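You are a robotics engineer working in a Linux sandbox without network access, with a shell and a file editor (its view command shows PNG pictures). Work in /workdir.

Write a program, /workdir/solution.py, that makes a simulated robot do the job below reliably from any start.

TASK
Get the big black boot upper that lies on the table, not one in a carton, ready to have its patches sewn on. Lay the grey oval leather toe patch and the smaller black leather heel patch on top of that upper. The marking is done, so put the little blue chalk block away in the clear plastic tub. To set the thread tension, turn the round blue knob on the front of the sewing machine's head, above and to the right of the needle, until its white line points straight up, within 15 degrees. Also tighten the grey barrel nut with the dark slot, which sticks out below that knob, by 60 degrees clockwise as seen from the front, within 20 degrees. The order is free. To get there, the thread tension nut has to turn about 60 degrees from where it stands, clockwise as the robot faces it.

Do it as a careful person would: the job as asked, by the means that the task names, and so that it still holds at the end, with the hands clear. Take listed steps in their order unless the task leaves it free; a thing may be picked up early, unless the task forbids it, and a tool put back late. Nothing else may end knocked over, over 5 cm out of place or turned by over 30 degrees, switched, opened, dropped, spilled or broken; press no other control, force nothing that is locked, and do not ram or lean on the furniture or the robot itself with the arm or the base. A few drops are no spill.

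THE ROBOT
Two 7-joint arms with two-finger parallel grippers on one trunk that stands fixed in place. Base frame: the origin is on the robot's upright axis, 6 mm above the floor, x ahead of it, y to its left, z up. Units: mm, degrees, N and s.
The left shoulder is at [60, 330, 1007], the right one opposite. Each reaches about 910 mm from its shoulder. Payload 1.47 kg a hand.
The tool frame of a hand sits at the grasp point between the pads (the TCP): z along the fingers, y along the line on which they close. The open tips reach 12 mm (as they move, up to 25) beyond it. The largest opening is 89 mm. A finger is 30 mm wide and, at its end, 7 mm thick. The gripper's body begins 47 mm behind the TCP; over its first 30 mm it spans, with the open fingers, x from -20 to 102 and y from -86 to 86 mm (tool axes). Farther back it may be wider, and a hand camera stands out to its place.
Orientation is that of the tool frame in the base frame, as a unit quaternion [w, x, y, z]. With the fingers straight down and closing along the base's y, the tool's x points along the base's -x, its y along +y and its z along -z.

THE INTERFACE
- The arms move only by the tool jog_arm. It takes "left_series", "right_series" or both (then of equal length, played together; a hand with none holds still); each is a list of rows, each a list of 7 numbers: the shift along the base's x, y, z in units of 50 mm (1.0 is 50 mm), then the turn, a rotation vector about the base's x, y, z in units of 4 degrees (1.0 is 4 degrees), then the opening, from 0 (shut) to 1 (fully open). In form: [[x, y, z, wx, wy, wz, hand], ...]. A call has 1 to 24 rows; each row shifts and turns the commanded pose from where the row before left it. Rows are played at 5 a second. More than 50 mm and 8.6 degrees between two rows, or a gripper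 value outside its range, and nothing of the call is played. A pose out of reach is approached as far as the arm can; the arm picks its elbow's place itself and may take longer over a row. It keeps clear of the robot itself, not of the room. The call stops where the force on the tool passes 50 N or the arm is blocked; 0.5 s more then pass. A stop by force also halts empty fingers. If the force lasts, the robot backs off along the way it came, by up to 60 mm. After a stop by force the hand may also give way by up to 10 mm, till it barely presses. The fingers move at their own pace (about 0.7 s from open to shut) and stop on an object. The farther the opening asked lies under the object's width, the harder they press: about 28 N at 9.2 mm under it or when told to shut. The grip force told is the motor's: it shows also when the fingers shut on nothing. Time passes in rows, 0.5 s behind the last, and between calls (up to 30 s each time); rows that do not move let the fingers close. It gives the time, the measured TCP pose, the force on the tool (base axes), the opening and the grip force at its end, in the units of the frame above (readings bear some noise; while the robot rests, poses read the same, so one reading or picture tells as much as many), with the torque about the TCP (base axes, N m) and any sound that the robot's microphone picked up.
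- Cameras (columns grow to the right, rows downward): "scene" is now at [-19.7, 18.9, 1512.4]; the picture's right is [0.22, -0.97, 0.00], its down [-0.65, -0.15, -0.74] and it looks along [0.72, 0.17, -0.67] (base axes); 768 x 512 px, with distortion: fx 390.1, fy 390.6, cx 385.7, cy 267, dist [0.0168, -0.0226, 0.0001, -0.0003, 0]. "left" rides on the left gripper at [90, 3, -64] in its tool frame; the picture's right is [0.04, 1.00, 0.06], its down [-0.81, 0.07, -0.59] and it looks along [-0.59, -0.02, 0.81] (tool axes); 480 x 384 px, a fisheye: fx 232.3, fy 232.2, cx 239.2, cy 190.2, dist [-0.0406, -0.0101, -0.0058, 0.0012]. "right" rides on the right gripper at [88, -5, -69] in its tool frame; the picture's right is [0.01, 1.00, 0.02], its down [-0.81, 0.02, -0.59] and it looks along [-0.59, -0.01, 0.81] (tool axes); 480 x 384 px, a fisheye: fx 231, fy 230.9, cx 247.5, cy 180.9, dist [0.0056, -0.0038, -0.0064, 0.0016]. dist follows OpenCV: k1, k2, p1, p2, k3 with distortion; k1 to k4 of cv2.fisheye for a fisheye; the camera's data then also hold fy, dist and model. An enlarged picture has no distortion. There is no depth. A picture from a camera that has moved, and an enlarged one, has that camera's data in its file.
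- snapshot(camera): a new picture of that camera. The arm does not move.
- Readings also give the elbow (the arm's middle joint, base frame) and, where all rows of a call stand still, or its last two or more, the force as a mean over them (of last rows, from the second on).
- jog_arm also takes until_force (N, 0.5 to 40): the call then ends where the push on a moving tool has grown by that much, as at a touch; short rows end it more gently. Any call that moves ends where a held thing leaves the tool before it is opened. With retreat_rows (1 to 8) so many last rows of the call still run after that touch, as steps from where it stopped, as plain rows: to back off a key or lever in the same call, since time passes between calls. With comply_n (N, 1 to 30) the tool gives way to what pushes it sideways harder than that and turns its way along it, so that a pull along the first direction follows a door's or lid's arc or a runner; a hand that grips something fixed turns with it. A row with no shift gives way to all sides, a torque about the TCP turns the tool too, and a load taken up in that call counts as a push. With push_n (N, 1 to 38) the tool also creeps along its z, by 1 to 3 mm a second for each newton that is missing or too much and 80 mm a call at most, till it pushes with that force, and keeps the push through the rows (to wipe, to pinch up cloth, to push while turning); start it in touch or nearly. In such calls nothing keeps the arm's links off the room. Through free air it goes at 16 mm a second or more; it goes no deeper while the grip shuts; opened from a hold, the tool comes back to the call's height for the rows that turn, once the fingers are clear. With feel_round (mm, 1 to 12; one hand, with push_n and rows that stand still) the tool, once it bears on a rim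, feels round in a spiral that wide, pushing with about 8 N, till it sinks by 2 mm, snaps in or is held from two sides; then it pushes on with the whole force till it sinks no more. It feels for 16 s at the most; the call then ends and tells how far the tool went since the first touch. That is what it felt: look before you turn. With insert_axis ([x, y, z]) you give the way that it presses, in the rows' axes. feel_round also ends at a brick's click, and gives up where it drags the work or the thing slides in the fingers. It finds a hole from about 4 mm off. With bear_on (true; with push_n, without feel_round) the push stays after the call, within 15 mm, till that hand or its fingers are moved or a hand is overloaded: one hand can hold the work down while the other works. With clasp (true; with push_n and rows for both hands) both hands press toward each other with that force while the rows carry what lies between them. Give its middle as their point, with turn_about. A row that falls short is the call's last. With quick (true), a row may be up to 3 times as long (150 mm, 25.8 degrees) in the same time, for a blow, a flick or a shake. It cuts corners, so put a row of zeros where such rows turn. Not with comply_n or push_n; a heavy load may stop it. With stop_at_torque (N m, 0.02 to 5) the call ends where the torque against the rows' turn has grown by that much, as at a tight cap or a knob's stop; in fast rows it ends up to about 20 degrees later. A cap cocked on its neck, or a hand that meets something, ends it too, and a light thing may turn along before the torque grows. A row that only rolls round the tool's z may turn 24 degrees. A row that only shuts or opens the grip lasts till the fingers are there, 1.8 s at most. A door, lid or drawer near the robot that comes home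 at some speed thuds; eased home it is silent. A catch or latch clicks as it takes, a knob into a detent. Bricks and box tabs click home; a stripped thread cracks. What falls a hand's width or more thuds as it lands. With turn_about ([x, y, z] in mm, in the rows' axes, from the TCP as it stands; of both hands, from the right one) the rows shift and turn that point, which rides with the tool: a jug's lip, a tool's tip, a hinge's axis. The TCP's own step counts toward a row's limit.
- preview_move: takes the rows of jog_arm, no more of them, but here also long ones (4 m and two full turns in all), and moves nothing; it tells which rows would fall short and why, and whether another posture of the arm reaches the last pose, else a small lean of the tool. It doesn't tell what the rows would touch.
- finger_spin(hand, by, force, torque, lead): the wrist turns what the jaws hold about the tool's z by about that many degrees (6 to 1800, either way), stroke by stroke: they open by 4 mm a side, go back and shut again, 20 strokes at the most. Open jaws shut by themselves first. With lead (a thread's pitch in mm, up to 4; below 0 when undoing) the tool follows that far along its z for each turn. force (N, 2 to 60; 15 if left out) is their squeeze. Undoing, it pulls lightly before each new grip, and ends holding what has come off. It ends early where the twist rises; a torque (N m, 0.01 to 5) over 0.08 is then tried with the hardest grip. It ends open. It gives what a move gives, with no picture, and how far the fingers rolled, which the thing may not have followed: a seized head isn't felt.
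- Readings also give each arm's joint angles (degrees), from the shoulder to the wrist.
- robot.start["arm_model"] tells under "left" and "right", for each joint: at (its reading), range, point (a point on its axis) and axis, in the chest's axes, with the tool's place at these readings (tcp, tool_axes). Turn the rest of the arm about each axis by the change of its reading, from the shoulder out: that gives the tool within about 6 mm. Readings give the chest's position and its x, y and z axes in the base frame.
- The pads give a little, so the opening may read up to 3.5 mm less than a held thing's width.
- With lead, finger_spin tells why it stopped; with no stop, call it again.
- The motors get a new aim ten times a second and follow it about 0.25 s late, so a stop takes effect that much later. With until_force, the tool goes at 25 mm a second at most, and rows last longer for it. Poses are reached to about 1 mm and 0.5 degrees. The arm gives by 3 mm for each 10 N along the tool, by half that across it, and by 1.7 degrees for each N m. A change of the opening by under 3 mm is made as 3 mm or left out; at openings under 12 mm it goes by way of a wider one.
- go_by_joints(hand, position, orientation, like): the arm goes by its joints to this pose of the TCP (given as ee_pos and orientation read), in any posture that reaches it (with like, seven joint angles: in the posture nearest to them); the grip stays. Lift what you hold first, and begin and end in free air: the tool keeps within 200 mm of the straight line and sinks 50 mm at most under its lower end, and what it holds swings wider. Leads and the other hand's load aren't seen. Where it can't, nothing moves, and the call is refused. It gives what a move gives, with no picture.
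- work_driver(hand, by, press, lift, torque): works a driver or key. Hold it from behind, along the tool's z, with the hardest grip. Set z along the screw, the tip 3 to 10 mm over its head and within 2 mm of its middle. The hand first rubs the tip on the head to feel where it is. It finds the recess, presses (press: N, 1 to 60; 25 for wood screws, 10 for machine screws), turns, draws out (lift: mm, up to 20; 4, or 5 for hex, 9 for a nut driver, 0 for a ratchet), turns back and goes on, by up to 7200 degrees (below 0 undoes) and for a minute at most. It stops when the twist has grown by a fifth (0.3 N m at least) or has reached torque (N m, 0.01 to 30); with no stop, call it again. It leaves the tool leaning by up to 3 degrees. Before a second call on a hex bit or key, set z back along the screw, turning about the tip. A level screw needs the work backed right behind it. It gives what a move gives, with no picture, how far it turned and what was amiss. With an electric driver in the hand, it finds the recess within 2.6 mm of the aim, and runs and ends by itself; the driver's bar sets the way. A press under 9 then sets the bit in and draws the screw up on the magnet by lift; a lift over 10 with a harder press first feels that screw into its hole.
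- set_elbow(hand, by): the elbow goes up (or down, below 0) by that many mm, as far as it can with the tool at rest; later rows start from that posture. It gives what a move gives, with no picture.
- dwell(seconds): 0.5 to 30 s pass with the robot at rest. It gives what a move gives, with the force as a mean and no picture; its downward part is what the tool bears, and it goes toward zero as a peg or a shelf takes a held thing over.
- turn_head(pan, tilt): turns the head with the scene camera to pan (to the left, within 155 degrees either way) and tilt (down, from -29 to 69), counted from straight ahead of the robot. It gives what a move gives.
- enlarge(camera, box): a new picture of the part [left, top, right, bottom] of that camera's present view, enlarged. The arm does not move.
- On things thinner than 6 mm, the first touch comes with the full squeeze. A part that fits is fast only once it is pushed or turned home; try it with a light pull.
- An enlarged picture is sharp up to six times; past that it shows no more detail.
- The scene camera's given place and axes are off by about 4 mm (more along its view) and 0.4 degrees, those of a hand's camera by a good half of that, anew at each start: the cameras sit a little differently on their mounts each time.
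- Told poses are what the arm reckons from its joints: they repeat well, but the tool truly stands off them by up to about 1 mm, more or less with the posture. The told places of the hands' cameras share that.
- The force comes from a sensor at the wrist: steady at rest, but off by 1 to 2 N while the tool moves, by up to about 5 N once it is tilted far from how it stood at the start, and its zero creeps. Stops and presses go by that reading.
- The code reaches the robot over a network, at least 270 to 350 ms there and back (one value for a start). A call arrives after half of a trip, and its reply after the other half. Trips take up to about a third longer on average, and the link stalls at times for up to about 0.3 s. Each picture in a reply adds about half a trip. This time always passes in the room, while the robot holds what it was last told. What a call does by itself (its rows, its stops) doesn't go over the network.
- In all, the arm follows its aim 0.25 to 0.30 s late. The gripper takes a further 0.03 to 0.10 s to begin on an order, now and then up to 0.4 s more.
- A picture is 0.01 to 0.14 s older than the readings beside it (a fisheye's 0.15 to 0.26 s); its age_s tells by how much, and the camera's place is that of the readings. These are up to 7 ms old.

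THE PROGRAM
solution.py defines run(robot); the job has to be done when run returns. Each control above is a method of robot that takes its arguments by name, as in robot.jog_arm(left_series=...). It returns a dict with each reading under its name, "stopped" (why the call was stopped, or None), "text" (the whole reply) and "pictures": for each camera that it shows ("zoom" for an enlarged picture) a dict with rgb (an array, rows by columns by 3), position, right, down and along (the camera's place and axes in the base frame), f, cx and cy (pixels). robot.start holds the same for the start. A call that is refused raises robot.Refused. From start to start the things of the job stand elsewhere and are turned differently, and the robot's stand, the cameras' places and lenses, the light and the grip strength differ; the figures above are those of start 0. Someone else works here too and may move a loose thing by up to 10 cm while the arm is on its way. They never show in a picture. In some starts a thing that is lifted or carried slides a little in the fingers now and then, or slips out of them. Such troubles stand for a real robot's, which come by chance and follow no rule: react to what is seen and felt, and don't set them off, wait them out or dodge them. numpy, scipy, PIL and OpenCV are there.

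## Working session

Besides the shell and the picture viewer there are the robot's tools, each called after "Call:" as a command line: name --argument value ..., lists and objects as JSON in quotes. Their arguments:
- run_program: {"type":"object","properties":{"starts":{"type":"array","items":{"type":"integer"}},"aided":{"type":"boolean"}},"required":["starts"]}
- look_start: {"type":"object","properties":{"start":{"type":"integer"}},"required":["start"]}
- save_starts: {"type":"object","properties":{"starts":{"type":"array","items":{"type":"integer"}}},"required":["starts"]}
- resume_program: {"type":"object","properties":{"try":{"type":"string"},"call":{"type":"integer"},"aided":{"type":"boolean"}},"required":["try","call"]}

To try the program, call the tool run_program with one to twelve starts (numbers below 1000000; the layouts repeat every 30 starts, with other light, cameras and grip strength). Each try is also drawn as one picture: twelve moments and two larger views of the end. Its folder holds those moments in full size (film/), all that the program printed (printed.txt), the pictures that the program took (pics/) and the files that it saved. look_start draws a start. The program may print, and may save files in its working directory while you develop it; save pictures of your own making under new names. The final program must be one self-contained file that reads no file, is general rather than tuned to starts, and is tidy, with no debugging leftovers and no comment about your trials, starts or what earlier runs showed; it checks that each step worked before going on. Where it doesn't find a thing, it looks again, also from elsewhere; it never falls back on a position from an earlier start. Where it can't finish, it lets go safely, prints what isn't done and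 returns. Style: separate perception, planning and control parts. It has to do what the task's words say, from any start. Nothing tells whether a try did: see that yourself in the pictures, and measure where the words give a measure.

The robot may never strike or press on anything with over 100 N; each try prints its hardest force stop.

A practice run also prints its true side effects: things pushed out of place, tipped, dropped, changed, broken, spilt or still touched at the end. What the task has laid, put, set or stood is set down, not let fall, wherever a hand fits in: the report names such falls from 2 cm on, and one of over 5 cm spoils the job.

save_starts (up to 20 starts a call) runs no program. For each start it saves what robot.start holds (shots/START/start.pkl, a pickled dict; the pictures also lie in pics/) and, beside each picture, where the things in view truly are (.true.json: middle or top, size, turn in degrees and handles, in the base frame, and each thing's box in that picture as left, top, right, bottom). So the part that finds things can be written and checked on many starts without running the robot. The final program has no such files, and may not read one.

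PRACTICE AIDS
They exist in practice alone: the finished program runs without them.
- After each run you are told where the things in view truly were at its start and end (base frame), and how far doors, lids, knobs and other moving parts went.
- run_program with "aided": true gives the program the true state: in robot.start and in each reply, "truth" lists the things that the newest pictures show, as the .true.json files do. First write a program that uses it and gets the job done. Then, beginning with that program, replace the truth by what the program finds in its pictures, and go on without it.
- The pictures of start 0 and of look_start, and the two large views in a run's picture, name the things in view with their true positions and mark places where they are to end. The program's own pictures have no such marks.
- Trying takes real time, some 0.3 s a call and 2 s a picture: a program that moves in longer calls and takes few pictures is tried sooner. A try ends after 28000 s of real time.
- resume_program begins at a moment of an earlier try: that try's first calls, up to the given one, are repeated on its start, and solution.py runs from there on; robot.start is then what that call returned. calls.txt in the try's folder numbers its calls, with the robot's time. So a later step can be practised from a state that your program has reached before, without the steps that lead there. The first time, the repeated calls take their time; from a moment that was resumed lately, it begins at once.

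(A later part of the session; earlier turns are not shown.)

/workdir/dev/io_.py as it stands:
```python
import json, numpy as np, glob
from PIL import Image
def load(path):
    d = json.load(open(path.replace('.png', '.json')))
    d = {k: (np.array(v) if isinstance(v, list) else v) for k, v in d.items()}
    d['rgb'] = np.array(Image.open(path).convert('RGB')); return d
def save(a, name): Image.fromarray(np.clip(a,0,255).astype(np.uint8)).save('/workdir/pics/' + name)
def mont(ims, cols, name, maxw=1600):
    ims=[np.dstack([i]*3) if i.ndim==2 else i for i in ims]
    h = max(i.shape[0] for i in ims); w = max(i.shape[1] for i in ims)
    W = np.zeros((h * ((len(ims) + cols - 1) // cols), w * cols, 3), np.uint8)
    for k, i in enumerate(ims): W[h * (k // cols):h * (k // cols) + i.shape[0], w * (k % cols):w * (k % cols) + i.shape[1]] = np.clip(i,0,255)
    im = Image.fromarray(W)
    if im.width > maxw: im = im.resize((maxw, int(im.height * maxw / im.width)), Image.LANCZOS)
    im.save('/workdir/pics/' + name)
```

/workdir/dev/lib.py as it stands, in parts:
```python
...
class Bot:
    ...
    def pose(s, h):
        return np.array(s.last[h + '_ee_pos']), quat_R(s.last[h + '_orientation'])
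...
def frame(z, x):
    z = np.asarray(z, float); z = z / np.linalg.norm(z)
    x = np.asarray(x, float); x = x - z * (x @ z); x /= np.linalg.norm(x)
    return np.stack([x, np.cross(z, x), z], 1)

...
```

View /workdir/pics/m1.png

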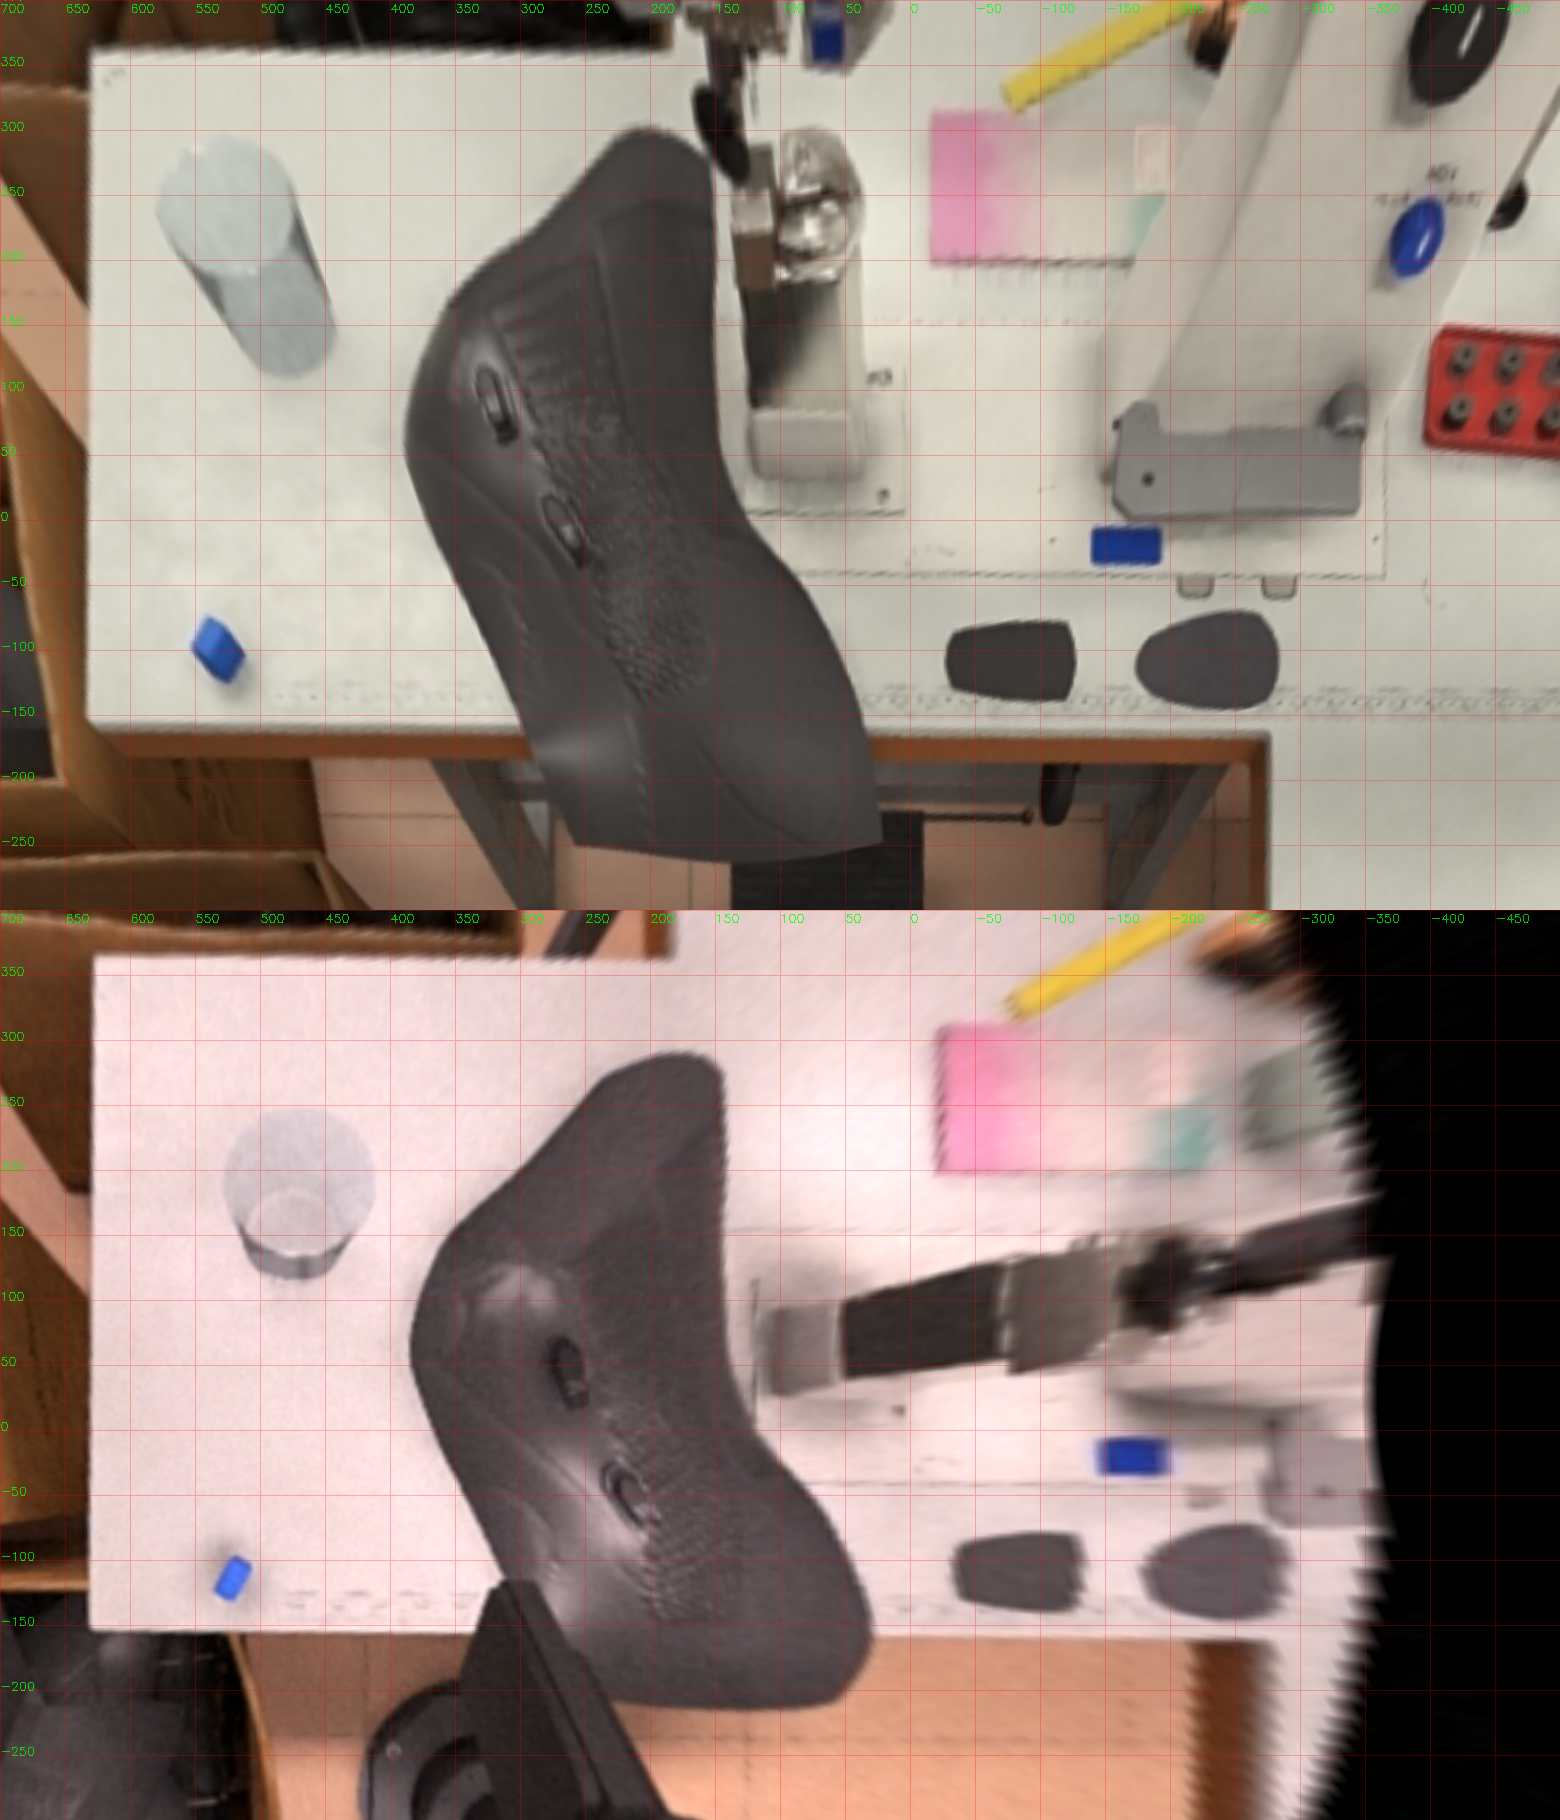

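```bash
mkdir -p /workdir/src && cd /workdir && cat > src/a_common.py <<'E'
"""Get a boot upper ready for sewing.

The robot sets the blue knob, tightens the tension nut, lays the two leather
patches on the upper and puts the chalk into the tub.

Units are mm, degrees and N. Nearly everything is reckoned in the *bench frame*,
which is found anew in every run: its origin lies on the table top under the
root of the blue knob, x points into the machine's front, y to the left, z up.

Parts: geometry and shapes, perception (pictures in, places out), planning
(places in, poses and postures out), control (talks to the robot), the job.
"""
import itertools
from dataclasses import dataclass

import cv2
import numpy as np
from scipy import ndimage, optimize
from scipy.spatial.transform import Rotation

# =============================================================================
# Geometry and shapes
# =============================================================================

X, Y, Z = np.eye(3)
HANDS = ("left", "right")
CUBE_CORNERS = np.array(list(itertools.product((-1.0, 1.0), repeat=3)))

# The sewing machine and its table, in the bench frame.
LANDMARKS = {
    "warning label": ("yellow", (20, -123, 351)),
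    "knob": ("blue", (-13, 0, 368)),
    "speed dial": ("blue", (7, -284, 176)),
    "bed sticker": ("blue", (-19, -166, 0)),
    "power switch": ("red", (-11, -296, 363)),
}
KNOB_FACE = np.array([-19.0, 0.0, 368.0])
KNOB_DEPTH, KNOB_RADIUS = 12.0, 16.0
NUT_FACE = np.array([-25.0, 46.5, 296.5])
SLOT_LENGTH, SLOT_WIDTH = 6.0, 1.2
MACHINE_BOXES = np.array([
    [(-10, 70, 255), (180, 185, 470)],      # head
    [(12, -400, 245), (140, 70, 520)],      # arm, keys and handwheel
    [(-15, -320, 335), (30, -190, 470)],    # control panel
    [(-3, -320, 0), (140, -130, 335)],      # pillar with its dials
    [(-56, -315, 60), (0, -135, 95)],       # reverse lever
    [(20, 35, 0), (100, 125, 200)],         # post
    [(20, 85, 175), (100, 145, 260)],       # needle and roller foot
    [(-10, -1200, 0), (400, -380, 130)],    # bobbin tray and winder
    [(190, -1200, 0), (500, -340, 1000)],   # thread stand
], float)
CONTROL_BOXES = np.array([
    [(-20, -17, 351), (15, 17, 385)],       # knob
    [(-27, 28, 278), (15, 65, 315)],        # nut
], float)
TABLE_BOXES = np.array([
    [(-160, -1200, -700), (362, 630, 0)],
    [(-800, -1200, -700), (-160, -275, 0)],
], float)

# The robot's shoulder bar and its neck with the head, in the base frame.
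BODY_BOXES = np.array([
    [(-150, -420, 0), (140, 420, 800)],
    [(-200, -90, 800), (0, 90, 1600)],
], float)

# Nominal sizes of the loose things; the pictures give the actual scale.
CHALK_STANDING = np.array([29.0, 17.5, 29.0])
CHALK_LYING = np.array([29.0, 29.0, 17.5])
CHALK_EDGE_RADIUS = 3.0
TUB_RIM_RADIUS, TUB_FOOT_RADIUS, TUB_HEIGHT = 46.5, 36.5, 77.0
UPPER_HEIGHT = 70.0
PATCH_AREA = (4000.0, 7800.0)

FULL_OPENING = 89.0
FINGER_WIDTH = 30.0


class Trouble(Exception):
    """A step did not go as planned."""


def unit(vector):
    vector = np.asarray(vector, float)
    return vector / np.linalg.norm(vector, axis=-1, keepdims=True)


def turn(axis, degrees):
    return Rotation.from_rotvec(unit(axis) * np.radians(degrees)).as_matrix()


def wrapped(degrees, period=360.0):
    return (degrees + period / 2) % period - period / 2


def bearing(vector):
    return float(np.degrees(np.arctan2(vector[1], vector[0])))


def compass(count):
    """Evenly spread unit vectors in the plane."""
    angles = np.arange(count) * 2 * np.pi / count
    return np.stack([np.cos(angles), np.sin(angles)], -1)


def at_height(xy, z=0.0):
    xy = np.asarray(xy, float)
    return np.concatenate([xy, np.full(xy.shape[:-1] + (1,), z)], -1)


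@dataclass(frozen=True)
class Pose:
    """A frame: its origin p and its axes as the columns of R."""
    p: np.ndarray
    R: np.ndarray

    def __matmul__(self, other):
        return Pose(self.place(other.p), self.R @ other.R)

    def place(self, points):
        return np.asarray(points, float) @ self.R.T + self.p

    def inverse(self):
        return Pose(-self.R.T @ self.p, self.R.T)

    def shifted(self, by):
        return Pose(self.p + by, self.R)

    def advanced(self, distance):
        return self.shifted(distance * self.R[:, 2])

    def rolled(self, degrees):
        return Pose(self.p, self.R @ turn(Z, degrees))

    def step_to(self, other):
        """The shift and the rotation vector (degrees) that lead to another pose."""
        return other.p - self.p, Rotation.from_matrix(other.R @ self.R.T).as_rotvec(degrees=True)


def tip_reach(opening):
    """How far the finger tips stand out beyond the TCP."""
    return float(np.interp(opening, (0, 18, 30, 45, 65, 89), (24.5, 25.0, 24.8, 23.5, 19.8, 12.0)))


def hand_spheres(opening):
    """Spheres (x, y, z, radius) in the tool frame that fill the hand and its camera."""
    half, tip = opening / 2, tip_reach(opening)
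    knuckle = (np.interp(opening, (18, 45, 89), (48, 46, 38)), np.interp(opening, (18, 45, 89), (72, 77, 83)))
    finger = [(x, half + 3.5, tip - back, 3.5) for x in (-12, 0, 12) for back in np.arange(3.5, 42, 7)]
    finger += [(x, half + 10, tip - back, 4.5) for x in (-5, 5) for back in range(13, 48, 8)]
    finger += [(x, half + 9, tip - back, 6) for x in (-9, 9) for back in (48, 58, 68)]
    finger += [(x, half + out, tip - back, 6.5) for x in (-3, 3)
               for out, back in np.vstack([np.linspace((12, 46), (27, 60), 4), np.linspace((32, 63), knuckle, 4)])]
    finger += [(x, y, -59, 12) for x in (-16, 0, 16) for y in (8, 24, 40)]
    finger += [(0, 22, -82, 32), (0, 18, -120, 34)]
    middle = [(0, 0, z, 42) for z in (-150, -190, -230)] + [(91, 0, -80, 23), (60, 0, -103, 10)]
    return np.vstack([finger, np.multiply(finger, (1, -1, 1, 1)), middle])


def box_distance(points, boxes):
    """The distance of each point from the nearest box; negative inside of one."""
    points = np.asarray(points)[..., None, :]
    outside = np.maximum(boxes[:, 0] - points, points - boxes[:, 1])
    return (np.linalg.norm(np.maximum(outside, 0), axis=-1) + np.minimum(outside.max(-1), 0)).min(-1)


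@dataclass(frozen=True)
class Sheet:
    """A flat thing as seen from above."""
    outline: np.ndarray
    centre: np.ndarray
    heading: float      # of its long axis
    area: float

    def depth_of(self, xy):
        """How far a point lies inside of the outline; negative outside."""
        return cv2.pointPolygonTest(self.outline.astype(np.float32), (float(xy[0]), float(xy[1])), True)


@dataclass(frozen=True)
class Chalk:
    pose: Pose
    size: np.ndarray

    def corner_centres(self):
        """The centres of the spheres that round its corners."""
        return self.pose.place(CUBE_CORNERS * (self.size / 2 - CHALK_EDGE_RADIUS))


@dataclass(frozen=True)
class Tub:
    centre: np.ndarray
    scale: float

    @property
    def height(self):
        return TUB_HEIGHT * self.scale

    def holds(self, chalk):
        return np.linalg.norm(chalk.pose.p[:2] - self.centre) < TUB_FOOT_RADIUS * self.scale

    def wall_distance(self, points):
        section = np.stack([np.linalg.norm(points[..., :2] - self.centre, axis=-1), points[..., 2]], -1)
        foot = np.array([TUB_FOOT_RADIUS, 0]) * self.scale - (1.5, 0)
        wall = np.array([TUB_RIM_RADIUS - TUB_FOOT_RADIUS, TUB_HEIGHT]) * self.scale
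        share = np.clip((section - foot) @ wall / (wall @ wall), 0, 1)
        return np.linalg.norm(section - foot - share[..., None] * wall, axis=-1) - 1.0


E
cat > src/b_perception.py <<'E'
# =============================================================================
# Perception
# =============================================================================

class Picture:
    """A camera picture, with the camera's place given in a chosen frame.

    own_hand holds spheres (x, y, z, radius) of the hand that carries the camera.
    """

    def __init__(self, data, frame, own_hand=()):
        into_frame = frame.inverse()
        self.rgb = np.asarray(data["rgb"], np.float32)
        self.size = np.array(self.rgb.shape[1::-1])
        self.eye = into_frame.place(data["position"])
        self.axes = np.array([data["right"], data["down"], data["along"]]) @ into_frame.R.T
        self.focal = np.array([data["f"], data.get("fy", data["f"])])
        self.middle = np.array([data["cx"], data["cy"]])
        self.fisheye = data.get("model") == "fisheye"
        self.distortion = np.array(data.get("dist", np.zeros(5)), float)
        self.own_hand = own_hand

    def pixels(self, points):
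        x, y, z = np.moveaxis((np.asarray(points, float) - self.eye) @ self.axes.T, -1, 0)
        k = self.distortion
        if self.fisheye:
            radius = np.hypot(x, y) + 1e-9
            angle = np.arctan2(radius, z)
            gain = angle * np.polyval([*k[::-1], 1], angle ** 2) / radius
        else:
            z = np.maximum(z, 1e-3)
            gain = np.polyval([k[4], k[1], k[0], 1], np.minimum((x * x + y * y) / z ** 2, 2)) / z
        return np.stack([x * gain, y * gain], -1) * self.focal + self.middle

    def rays(self, pixels):
        matrix = np.array([[self.focal[0], 0, self.middle[0]], [0, self.focal[1], self.middle[1]], [0, 0, 1]])
        undistort = cv2.fisheye.undistortPoints if self.fisheye else cv2.undistortPoints
        flat = undistort(np.array(pixels, float).reshape(-1, 1, 2), matrix, self.distortion)
        return unit(at_height(flat.reshape(-1, 2), 1.0) @ self.axes)

    def box_round(self, points):
        """The part of the picture that holds the points, as a box to enlarge."""
        pixels = self.pixels(points)
        middle = (pixels.min(0) + pixels.max(0)) / 2
        half = np.clip(np.ptp(pixels, axis=0), self.size[0] / 6, self.size) / 2
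        middle = np.clip(middle, half, self.size - half)
        return [int(round(edge)) for edge in (*(middle - half), *(middle + half))]

    def colours_at(self, points):
        pixels = np.clip(self.pixels(points), -1, self.size).astype(np.float32)
        return cv2.remap(self.rgb, pixels, None, cv2.INTER_LINEAR, borderMode=cv2.BORDER_REPLICATE)

    def shows(self, points):
        """Which points lie in the picture, hidden neither by the machine nor by the hand."""
        pixels = self.pixels(points)
        shown = ((pixels >= 1) & (pixels <= self.size - 2)).all(-1)
        sight = points - self.eye + 1e-6
        for low, high in MACHINE_BOXES:
            first, second = (low - self.eye) / sight, (high - self.eye) / sight
            enters, leaves = np.minimum(first, second).max(-1), np.maximum(first, second).min(-1)
            shown &= np.maximum(enters, 0) > np.minimum(leaves, 1)
        sight = unit(sight)
        if self.fisheye:
            shown &= sight @ self.axes[2] > np.cos(np.radians(58))
        for *centre, radius in self.own_hand:
            offset = centre - self.eye
            if offset @ self.axes[2] > radius + 10:
                shown &= sight @ offset < np.sqrt(offset @ offset - (radius + 5) ** 2)
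        return shown


class FlatView:
    """A picture redrawn to scale on a plane, between two corners in the plane's coordinates."""

    def __init__(self, picture, low, high, step, origin=(0, 0, 0), axes=(X, Y)):
        self.picture, self.low, self.step = picture, np.array(low, float), step
        grid = np.meshgrid(np.arange(low[0], high[0], step), np.arange(low[1], high[1], step))
        self.grid = np.stack(grid, -1)
        self.points = origin + self.grid @ np.array(axes)
        self.rgb = picture.colours_at(self.points)

    def coordinates(self, pixels):
        return self.low + np.asarray(pixels, float) * self.step

    def sample(self, image, coordinates):
        pixels = (coordinates - self.low) / self.step
        return ndimage.map_coordinates(image, [pixels[..., 1], pixels[..., 0]], order=1, mode="nearest")

    def blurred(self, image, sigma):
        return cv2.GaussianBlur(np.float32(image), (0, 0), sigma / self.step)

    def grown(self, mask, by):
        """The mask widened by so many mm, or narrowed if that is negative."""
        if by < 0:
            return ~self.grown(~mask, -by)
        return cv2.distanceTransform(np.uint8(~mask), cv2.DIST_L2, 5) * self.step <= by

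    def opened(self, mask, radius):
        return self.grown(self.grown(mask, -radius), radius)

    def filled(self, sheet):
        corners = np.int32(np.round((sheet.outline - self.low) / self.step))
        return cv2.fillPoly(np.zeros(self.grid.shape[:2], np.uint8), [corners], 1) > 0

    def open_table(self):
        """Where the table's top is in sight."""
        return self.picture.shows(self.points) & (box_distance(self.points, TABLE_BOXES) <= 0)

    def sheets(self, mask, least_area):
        """The mask's regions, the largest first."""
        found = []
        for contour in contours(mask):
            outline = self.coordinates(contour)
            m = cv2.moments(outline.astype(np.float32))
            if m["m00"] >= least_area:
                centre = np.array([m["m10"], m["m01"]]) / m["m00"]
                found.append(Sheet(outline, centre, bearing((m["mu20"] - m["mu02"], 2 * m["mu11"])) / 2, m["m00"]))
        return sorted(found, key=lambda sheet: -sheet.area)


def contours(mask):
    found = cv2.findContours(np.uint8(mask), cv2.RETR_EXTERNAL, cv2.CHAIN_APPROX_NONE)[0]
    return [contour[:, 0] for contour in found if len(contour) > 4]


def colour_mask(rgb, colour):
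    r, g, b = np.moveaxis(cv2.GaussianBlur(rgb, (0, 0), 0.7) + 4, -1, 0)
    if colour == "blue":
        return (b > 1.6 * r) & (b > 1.15 * g) & (b > 35)
    if colour == "yellow":
        return (g > 1.9 * b) & (g > 0.68 * r) & (r > 0.85 * g) & (r > 80)
    return (r > 2.2 * g) & (r > 2 * b) & (g < 1.5 * b) & (r > 60)


def blob_centres(picture, colour):
    moments = [cv2.moments(cv2.convexHull(contour)) for contour in contours(colour_mask(picture.rgb, colour))]
    least_area = (picture.focal[0] / 80) ** 2
    return np.array([(m["m10"] / m["m00"], m["m01"] / m["m00"]) for m in moments if m["m00"] > least_area])


def bench_pose(numbers):
    return Pose(np.array(numbers[:3]), turn(Z, numbers[3]))


def find_bench(picture):
    """The bench frame, from the machine's coloured parts in a picture given in the base frame."""
    blobs = {colour: blob_centres(picture, colour) for colour in ("yellow", "blue", "red")}
    if not len(blobs["yellow"]) or not len(blobs["blue"]):
        return None
    marks = [(blobs[colour], point) for colour, point in LANDMARKS.values() if len(blobs[colour])]
    label, knob = (np.array(LANDMARKS[name][1]) for name in ("warning label", "knob"))

    def misses(numbers):
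        """From each landmark to the nearest blob of its colour, in mm across the view."""
        points = bench_pose(numbers).place([point for _, point in marks])
        offsets = [min(seen - pixel, key=np.linalg.norm) for (seen, _), pixel in zip(marks, picture.pixels(points))]
        return offsets / picture.focal * np.linalg.norm(points - picture.eye, axis=1)[:, None]

    guesses = []
    for to_label, to_knob in itertools.product(picture.rays(blobs["yellow"]), picture.rays(blobs["blue"])):
        if max(to_label[2], to_knob[2]) < -0.05:
            knobs = np.arange(400, 1500, 4)[:, None] * to_knob
            spans = to_label * (knobs[:, 2:] + label[2] - knob[2]) / to_label[2] - knobs
            best = np.abs(np.linalg.norm(spans, axis=1) - np.linalg.norm(label - knob)).argmin()
            yaw = bearing(spans[best]) - bearing(label - knob)
            guesses.append([*(picture.eye + knobs[best] - turn(Z, yaw) @ knob), yaw])
    guesses.sort(key=lambda guess: np.minimum(np.linalg.norm(misses(guess), axis=1), 60).sum())
    for guess in guesses[:5]:
        fit = optimize.least_squares(lambda numbers: misses(numbers).ravel(), guess, loss="cauchy", f_scale=5)
        if (np.linalg.norm(misses(fit.x), axis=1) < 6).sum() >= 4:
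            return bench_pose(fit.x)
    return None


def front_view(picture, middle, half_width, step):
    """The machine's front round a point; coordinates run up and to the right, so bearings run clockwise."""
    return FlatView(picture, (-half_width,) * 2, (half_width,) * 2, step, middle, (Z, -Y))


def read_knob(picture, face):
    """The middle of the knob's face and its line's angle, clockwise from straight up."""
    body_view = front_view(picture, face + KNOB_DEPTH / 2 * X, 45, 0.2)
    bodies = body_view.sheets(colour_mask(body_view.rgb, "blue"), 2 * KNOB_RADIUS ** 2)
    view = front_view(picture, face, 45, 0.2)
    blue = colour_mask(view.rgb, "blue")
    lines = view.sheets(view.opened(ndimage.binary_fill_holes(blue) & ~blue, 0.4), 8)
    lines = [line for line in lines if 4 < np.linalg.norm(line.outline - line.centre, axis=1).max() < 9]
    if not bodies or not lines:
        return None
    middle, line = bodies[0].centre, lines[0]
    outward = bearing(line.centre - middle)
    return face + middle[0] * Z - middle[1] * Y, wrapped(outward + wrapped(line.heading - outward, 180))


def read_nut(picture, face):
    """The middle of the nut's face and the angle of the slot in it, clockwise and within a half turn."""
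    view = front_view(picture, face, 14, 0.15)
    grey = np.log(view.rgb.mean(-1) + 10)
    offsets = view.grid[:53, :53] - view.grid[26, 26]
    best_contrast, best = 0.15, None
    for angle in range(0, 180, 2):
        along, across = np.moveaxis(offsets @ turn(Z, angle)[:2, :2], -1, 0)

        def mean_over(part):
            return cv2.filter2D(grey, -1, np.float32(part / part.sum()))

        contrasts = []
        for half in (np.abs(along - SLOT_LENGTH * side / 4) < SLOT_LENGTH / 4 for side in (-1, 1)):
            slot = mean_over(half & (np.abs(across) < SLOT_WIDTH / 2))
            contrasts += [mean_over(half & (np.abs(across - side * SLOT_WIDTH) < SLOT_WIDTH / 2)) - slot
                          for side in (-1, 1)]
        contrast = np.prod(np.maximum(contrasts, 0), axis=0) ** 0.25 * (np.linalg.norm(view.grid, axis=-1) < 8)
        if contrast.max() > best_contrast:
            up, right = view.grid.reshape(-1, 2)[contrast.argmax()]
            best_contrast, best = contrast.max(), (face + up * Z - right * Y, float(angle))
    return best


def leather_mask(view, table):
    """What is dark and colourless, measured against the white table."""
    rgb = view.blurred(view.rgb, 1.0)
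    grey = rgb.mean(-1)
    white = np.median(rgb[table & (grey >= np.percentile(grey[table], 70))], axis=0)
    shade = rgb / white
    return (shade.mean(-1) < 0.6) & (np.ptp(shade, axis=-1) < 0.3 * shade.max(-1) + 0.02)


def find_upper(picture):
    """The part of the boot upper that lies over the table."""
    view = FlatView(picture, (-170, -400), (370, 640), 2.0)
    table = view.open_table()
    if not table.any():
        return None
    leather = ndimage.binary_fill_holes(leather_mask(view, table) & table)
    bulk = view.opened(leather | (view.grid[..., 0] < TABLE_BOXES[0, 0, 0] + 5), 44)
    uppers = view.sheets(leather & view.grown(bulk, 3), 30000)
    return uppers[0] if uppers else None


def find_loose_leather(picture, upper, low=(-330, -560), high=(200, 640)):
    """Patches, or parts of patches, that lie beside the upper."""
    view = FlatView(picture, low, high, 1.5)
    table = view.open_table()
    if not table.any():
        return []
    loose = leather_mask(view, table) & table & ~view.grown(view.filled(upper), 4)
    return [sheet for sheet in view.sheets(view.opened(loose, 6), 400) if sheet.area < 2 * PATCH_AREA[1]]


def shadow(eye, points):
    """Where points appear on the table's plane when they are seen from the eye."""
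    return eye[:2] + (points[..., :2] - eye[:2]) * eye[2] / (eye[2] - points[..., 2:])


def find_chalk(picture, near=None):
    """The chalk: the blue region whose outline fits a block that stands or lies on the table."""
    view = (FlatView(picture, (-170, -120), (420, 680), 1.5) if near is None
            else FlatView(picture, near - 70, near + 70, 0.4))
    directions = compass(36)

    def block(numbers, size):
        x, y, heading, scale = numbers
        return Chalk(Pose(np.array([x, y, size[2] * scale / 2]), turn(Z, heading)), size * scale)

    def misfit(numbers, size, extents):
        corners = block(numbers, size).corner_centres()
        lift = picture.eye[2] / (picture.eye[2] - corners[:, 2:])
        slant = (corners[:, :2] - picture.eye[:2]) @ directions.T * lift / picture.eye[2]
        model = shadow(picture.eye, corners) @ directions.T + CHALK_EDGE_RADIUS * lift * np.hypot(1, slant)
        return np.append(model.max(0) - extents, 30 * (numbers[3] - 1))

    best_error, best = 2.5, None
    for blob in view.sheets(colour_mask(view.rgb, "blue") & picture.shows(view.points), 250)[:6]:
        extents = (blob.outline @ directions.T).max(0) + view.step / 2
        for size, heading in itertools.product((CHALK_STANDING, CHALK_LYING), (10, 55, 100, 145)):
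            fit = optimize.least_squares(misfit, [*blob.centre, heading, 1], args=(size, extents),
                                         x_scale=(1, 1, 4, 0.05), max_nfev=25)
            chalk, error = block(fit.x, size), np.sqrt(np.mean(fit.fun ** 2))
            on_table = box_distance(at_height(fit.x[:2]), TABLE_BOXES) < 5
            if error < best_error and 0.8 < fit.x[3] < 1.2 and on_table:
                best_error, best = error, chalk
    return best


def tub_outline(eye, centres, scale):
    """Points on the outline of a tub at each centre, on the table's plane, and their outward normals."""
    normals = compass(48)
    lift = eye[2] / (eye[2] - TUB_HEIGHT * scale)
    foot = centres[..., None, :] + TUB_FOOT_RADIUS * scale * normals
    rim = eye[:2] + (centres[..., None, :] + TUB_RIM_RADIUS * scale * normals - eye[:2]) * lift
    return np.where(((rim - foot) * normals).sum(-1, keepdims=True) > 0, rim, foot), normals


def find_tub(picture, near=None):
    """The clear tub: it dims the table a little all round its outline."""
    low, high = ((-140, 130), (345, 610)) if near is None else (near - 30, near + 30)
    corners = tub_outline(picture.eye, np.array([low, high], float), 1.1)[0].reshape(-1, 2)
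    view = FlatView(picture, corners.min(0), corners.max(0), np.ptp(corners, axis=0).max() / 500)
    table = view.open_table()
    if not table.any():
        return None
    red = np.log(view.rgb[..., 0] + 5)
    usable = np.float32(view.grown(table & (red > np.percentile(red[table], 80) - 0.5), -2))

    def contrast(image, centres, scale, gap):
        points, normals = tub_outline(picture.eye, centres, scale)
        dimming = view.sample(image, points + gap * normals) - view.sample(image, points - gap * normals)
        weights = view.sample(usable, points + (gap + 2) * normals)
        return (np.tanh(dimming / 0.05) * (dimming < 0.9) * weights).sum(-1) / np.maximum(weights.sum(-1), 30)

    grid = np.stack(np.meshgrid(*(np.arange(a, b, 2.5) for a, b in zip(low, high))), -1).reshape(-1, 2)
    numbers = np.append(grid[contrast(view.blurred(red, 2), grid, 1.0, 5).argmax()], 100.0)
    for gap in (3.0, 1.5):
        image = view.blurred(red, gap * 0.7)
        numbers = optimize.minimize(
            lambda n: -contrast(image, n[:2], n[2] / 100, gap / 2), numbers, method="Nelder-Mead",
            options={"initial_simplex": numbers + gap * np.vstack([np.zeros(3), np.eye(3)]), "xatol": 0.05}).x
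    tub = Tub(numbers[:2], numbers[2] / 100)
    score = contrast(view.blurred(red, 1.2), tub.centre, tub.scale, 3)
    DEBUG["tub"] = score
    return tub if score > 0.55 and 0.85 < tub.scale < 1.15 else None


DEBUG = {}
E
cat > dev/t1.py <<'E'
import sys,json,pickle,time,glob; sys.path.insert(0,'dev')
from io_ import *
exec(open('src/a_common.py').read()+open('src/b_perception.py').read())
np.set_printoptions(precision=1,suppress=True,linewidth=200)
BASE=Pose(np.zeros(3),np.eye(3))
def true_frame(T):
    u=np.array(T['boot upper at the machine']['own_corners']); v=u[2]-u[1]
    yaw=np.degrees(np.arctan2(v[1],v[0])-np.arctan2(139,486)+0.01)
    return Pose(np.array(T['blue pre-tension knob']['pivot'])-368*Z,turn(Z,yaw))
def ch(c,T,F):
    if c is None: return None
    t=T['blue chalk holder']; return c.pose.p-F.inverse().place(t['centre']), round(wrapped(bearing(c.pose.R[:,0])+bearing(F.R[:,0])-t['yaw'],180)), c.size-t['size']
def tb(c,T,F):
    if c is None: return None, round(float(DEBUG.get('tub',0)),2)
    t=T['clear tub']; return c.centre-F.inverse().place(t['centre'])[:2], round(float(c.height-t['size'][2]),1), round(float(DEBUG['tub']),2)
if __name__=='__main__':
  for s in (0,2,15):
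    D=pickle.load(open(f'runs/009_start{s}/data.pkl','rb')); T=D['truth']; F=true_frame(T); I=F.inverse()
    for k in ('scene','z_machine'):
        t=time.time(); b=find_bench(Picture(D[k],BASE)); print(s,k,b and ((I@b).p,round(bearing((I@b).R[:,0]),2)),round(time.time()-t,2))
    P=lambda k:Picture(D[k],F)
    t=time.time(); print('  chalk',*ch(find_chalk(P('over')),T,F),'|',*ch(find_chalk(P('z_chalk'),I.place(T['blue chalk holder']['centre'])[:2]),T,F),round(time.time()-t,2))
    t=time.time(); print('  tub',*tb(find_tub(P('over')),T,F),'|',*tb(find_tub(P('z_tub'),I.place(T['clear tub']['centre'])[:2]),T,F),round(time.time()-t,2))
    if 'knob1' in D:
        t=time.time(); print('  knob',read_knob(P('knob1'),KNOB_FACE),'nut',read_nut(P('nut1'),NUT_FACE),read_nut(P('nut2'),NUT_FACE),round(time.time()-t,2))
    if s==0:
        p=Picture(D['scene'],b); u=find_upper(p); print('  upper',u.centre,u.heading,u.area)
        for sh in find_loose_leather(p,u): print('   ',sh.centre,sh.heading,sh.area)
  for s in range(20):
    T={}
    for c in ['scene','left','right']:
        for t in json.load(open(f'shots/{s}/pics/000_{c}.true.json'))['things']: T[t['name']]=t
    d=pickle.load(open(f'shots/{s}/start.pkl','rb')); F=true_frame(T)
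    p=Picture(d['pictures']['scene'],F)
    print(s,'chalk',*(ch(find_chalk(p),T,F) or [None]),'tub',*tb(find_tub(p),T,F))
E
python3 dev/t1.py
```

```text
0 scene (array([-3.8,  0.6,  2.6]), -0.16) 0.03
0 z_machine (array([-4.7,  0.1,  2.8]), -0.19) 0.02
  chalk [-2.9  2.1 -1.6] -2 [-3.1 -1.8 -3.1] | [-3.7  0.7 -0.7] 0 [-1.4 -0.7 -1.4] 0.35
  tub [2.4 0.1] -1.5 0.92 | [-1.7 -0.5] 0.4 0.97 0.84
  knob (array([-19. ,   1.1, 370.6]), -70.26087620527464) nut (array([-25. ,  50.3, 294.7]), 10.0) (array([-25.,  48., 299.]), 12.0) 1.65
  upper [ 31.1 229.7] 16.507892107111072 95824.0
    [-105.6 -231.1] -84.89993221443339 6561.0
    [-105.6  -79.2] 89.70370474826407 5294.25
2 scene (array([-5.7, -0.8,  1.3]), 0.13) 0.02
2 z_machine (array([-5.4, -1.9,  1.1]), -0.07) 0.01
  chalk [ 0.9 -0.2 -0.8] 0 [-2.7 -2.1 -2.7] | [-0.9 -1.5  0.3] 0 [-0.5 -0.8 -0.5] 0.33
  tub [-0.5 -0.1] 0.5 0.98 | [-1.7 -1.4] 1.0 0.99 0.85
  knob (array([-19. ,  -2.5, 367.2]), -69.76512088916988) nut (array([-25. ,  46.5, 292.9]), 12.0) (array([-25. ,  44.3, 295.7]), 12.0) 1.68
15 scene (array([ 8.2, -2.4, -1. ]), -0.31) 0.02
15 z_machine (array([ 5.4, -2.2,  0.5]), -0.34) 0.02
  chalk [ 2.7  0.6 -1.7] 2 [-3.4 -2.2 -3.4] | [ 1.6 -0.2 -0.6] 1 [-1.2 -0.8 -1.2] 0.32
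  tub [1.4 4.3] 1.3 0.76 | [0.2 1.1] 0.4 0.92 0.8
0 chalk [-1.7  6.1 -1.8] 2 [-3.6 -2.1 -3.6] tub [-1.6  4.7] -1.0 0.89
1 chalk [15.1  3.9 -1.3] 0 [-2.6 -1.7 -2.6] tub [21.9  6. ] 2.1 0.88
2 chalk [-5.1  4.1 -0.9] 0 [-2.7 -2.1 -2.7] tub [-4.9  2.7] -1.9 0.89
3 chalk [13.9  2.1 -1.1] -2 [-2.3 -1.5 -2.3] tub [15.5  1. ] -2.2 0.83
4 chalk [ 2.3  1.2 -1.1] 0 [-2.3 -1.5 -2.3] tub [3.  0.7] -1.5 0.9
5 chalk [ 5.8 -2.6 -1.9] -1 [-3.8 -2.4 -3.8] tub [ 1.5 -5. ] 0.5 0.68
6 chalk [ 4.  -1.2 -2.6] 0 [-4.1 -3.  -4.1] tub [ 1.1 -3.1] -1.3 0.9
7 chalk [ 8.2  1.8 -1.6] -4 [-2.3 -0.9 -2.3] tub [10.3 -0.5] -0.8 0.98
8 chalk [ 7.8 20.1 -1.2] 3 [-4.5 -2.6 -4.5] tub [ 6.7 18.3] -0.5 0.91
9 chalk [ 4.8 -4.5 -2. ] 0 [-5.  -2.5 -5. ] tub [ 2.  -5.6] -2.0 0.93
10 chalk [ 8.3  0.8 -2.2] 2 [-4.5 -2.6 -4.5] tub [11.1  1.9] 0.9 0.72
11 chalk [ 1.8  1.7 -1.6] 3 [-3.3 -1.9 -3.3] tub [1.8 0.5] -0.4 0.89
12 chalk None tub None 0.55
13 chalk [ 8.5  4.5 -6.3] -4 [ -2.3   8.7 -12.5] tub [2.6 2.6] -2.0 0.91
14 chalk [ 2.9 -1.5 -1.3] 1 [-2.6 -1.7 -2.6] tub [ 4.1 -1.6] -0.8 0.99
15 chalk None tub None 0.42
16 chalk [12.3  5.6 -1.6] 1 [-2.2 -1.8 -2.2] tub [14.4  6.8] 1.2 0.73
17 chalk None tub [1.9 2.4] 0.6 0.64
18 chalk [-1.1  3.4 -0.8] 0 [-2.6 -2.1 -2.6] tub [0.5 5.7] -0.5 0.95
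19 chalk [-1.  -1.8 -1.7] 0 [-1.3 -0.9 -1.3] tub [-0.6 -2.7] -0.9 0.93
```

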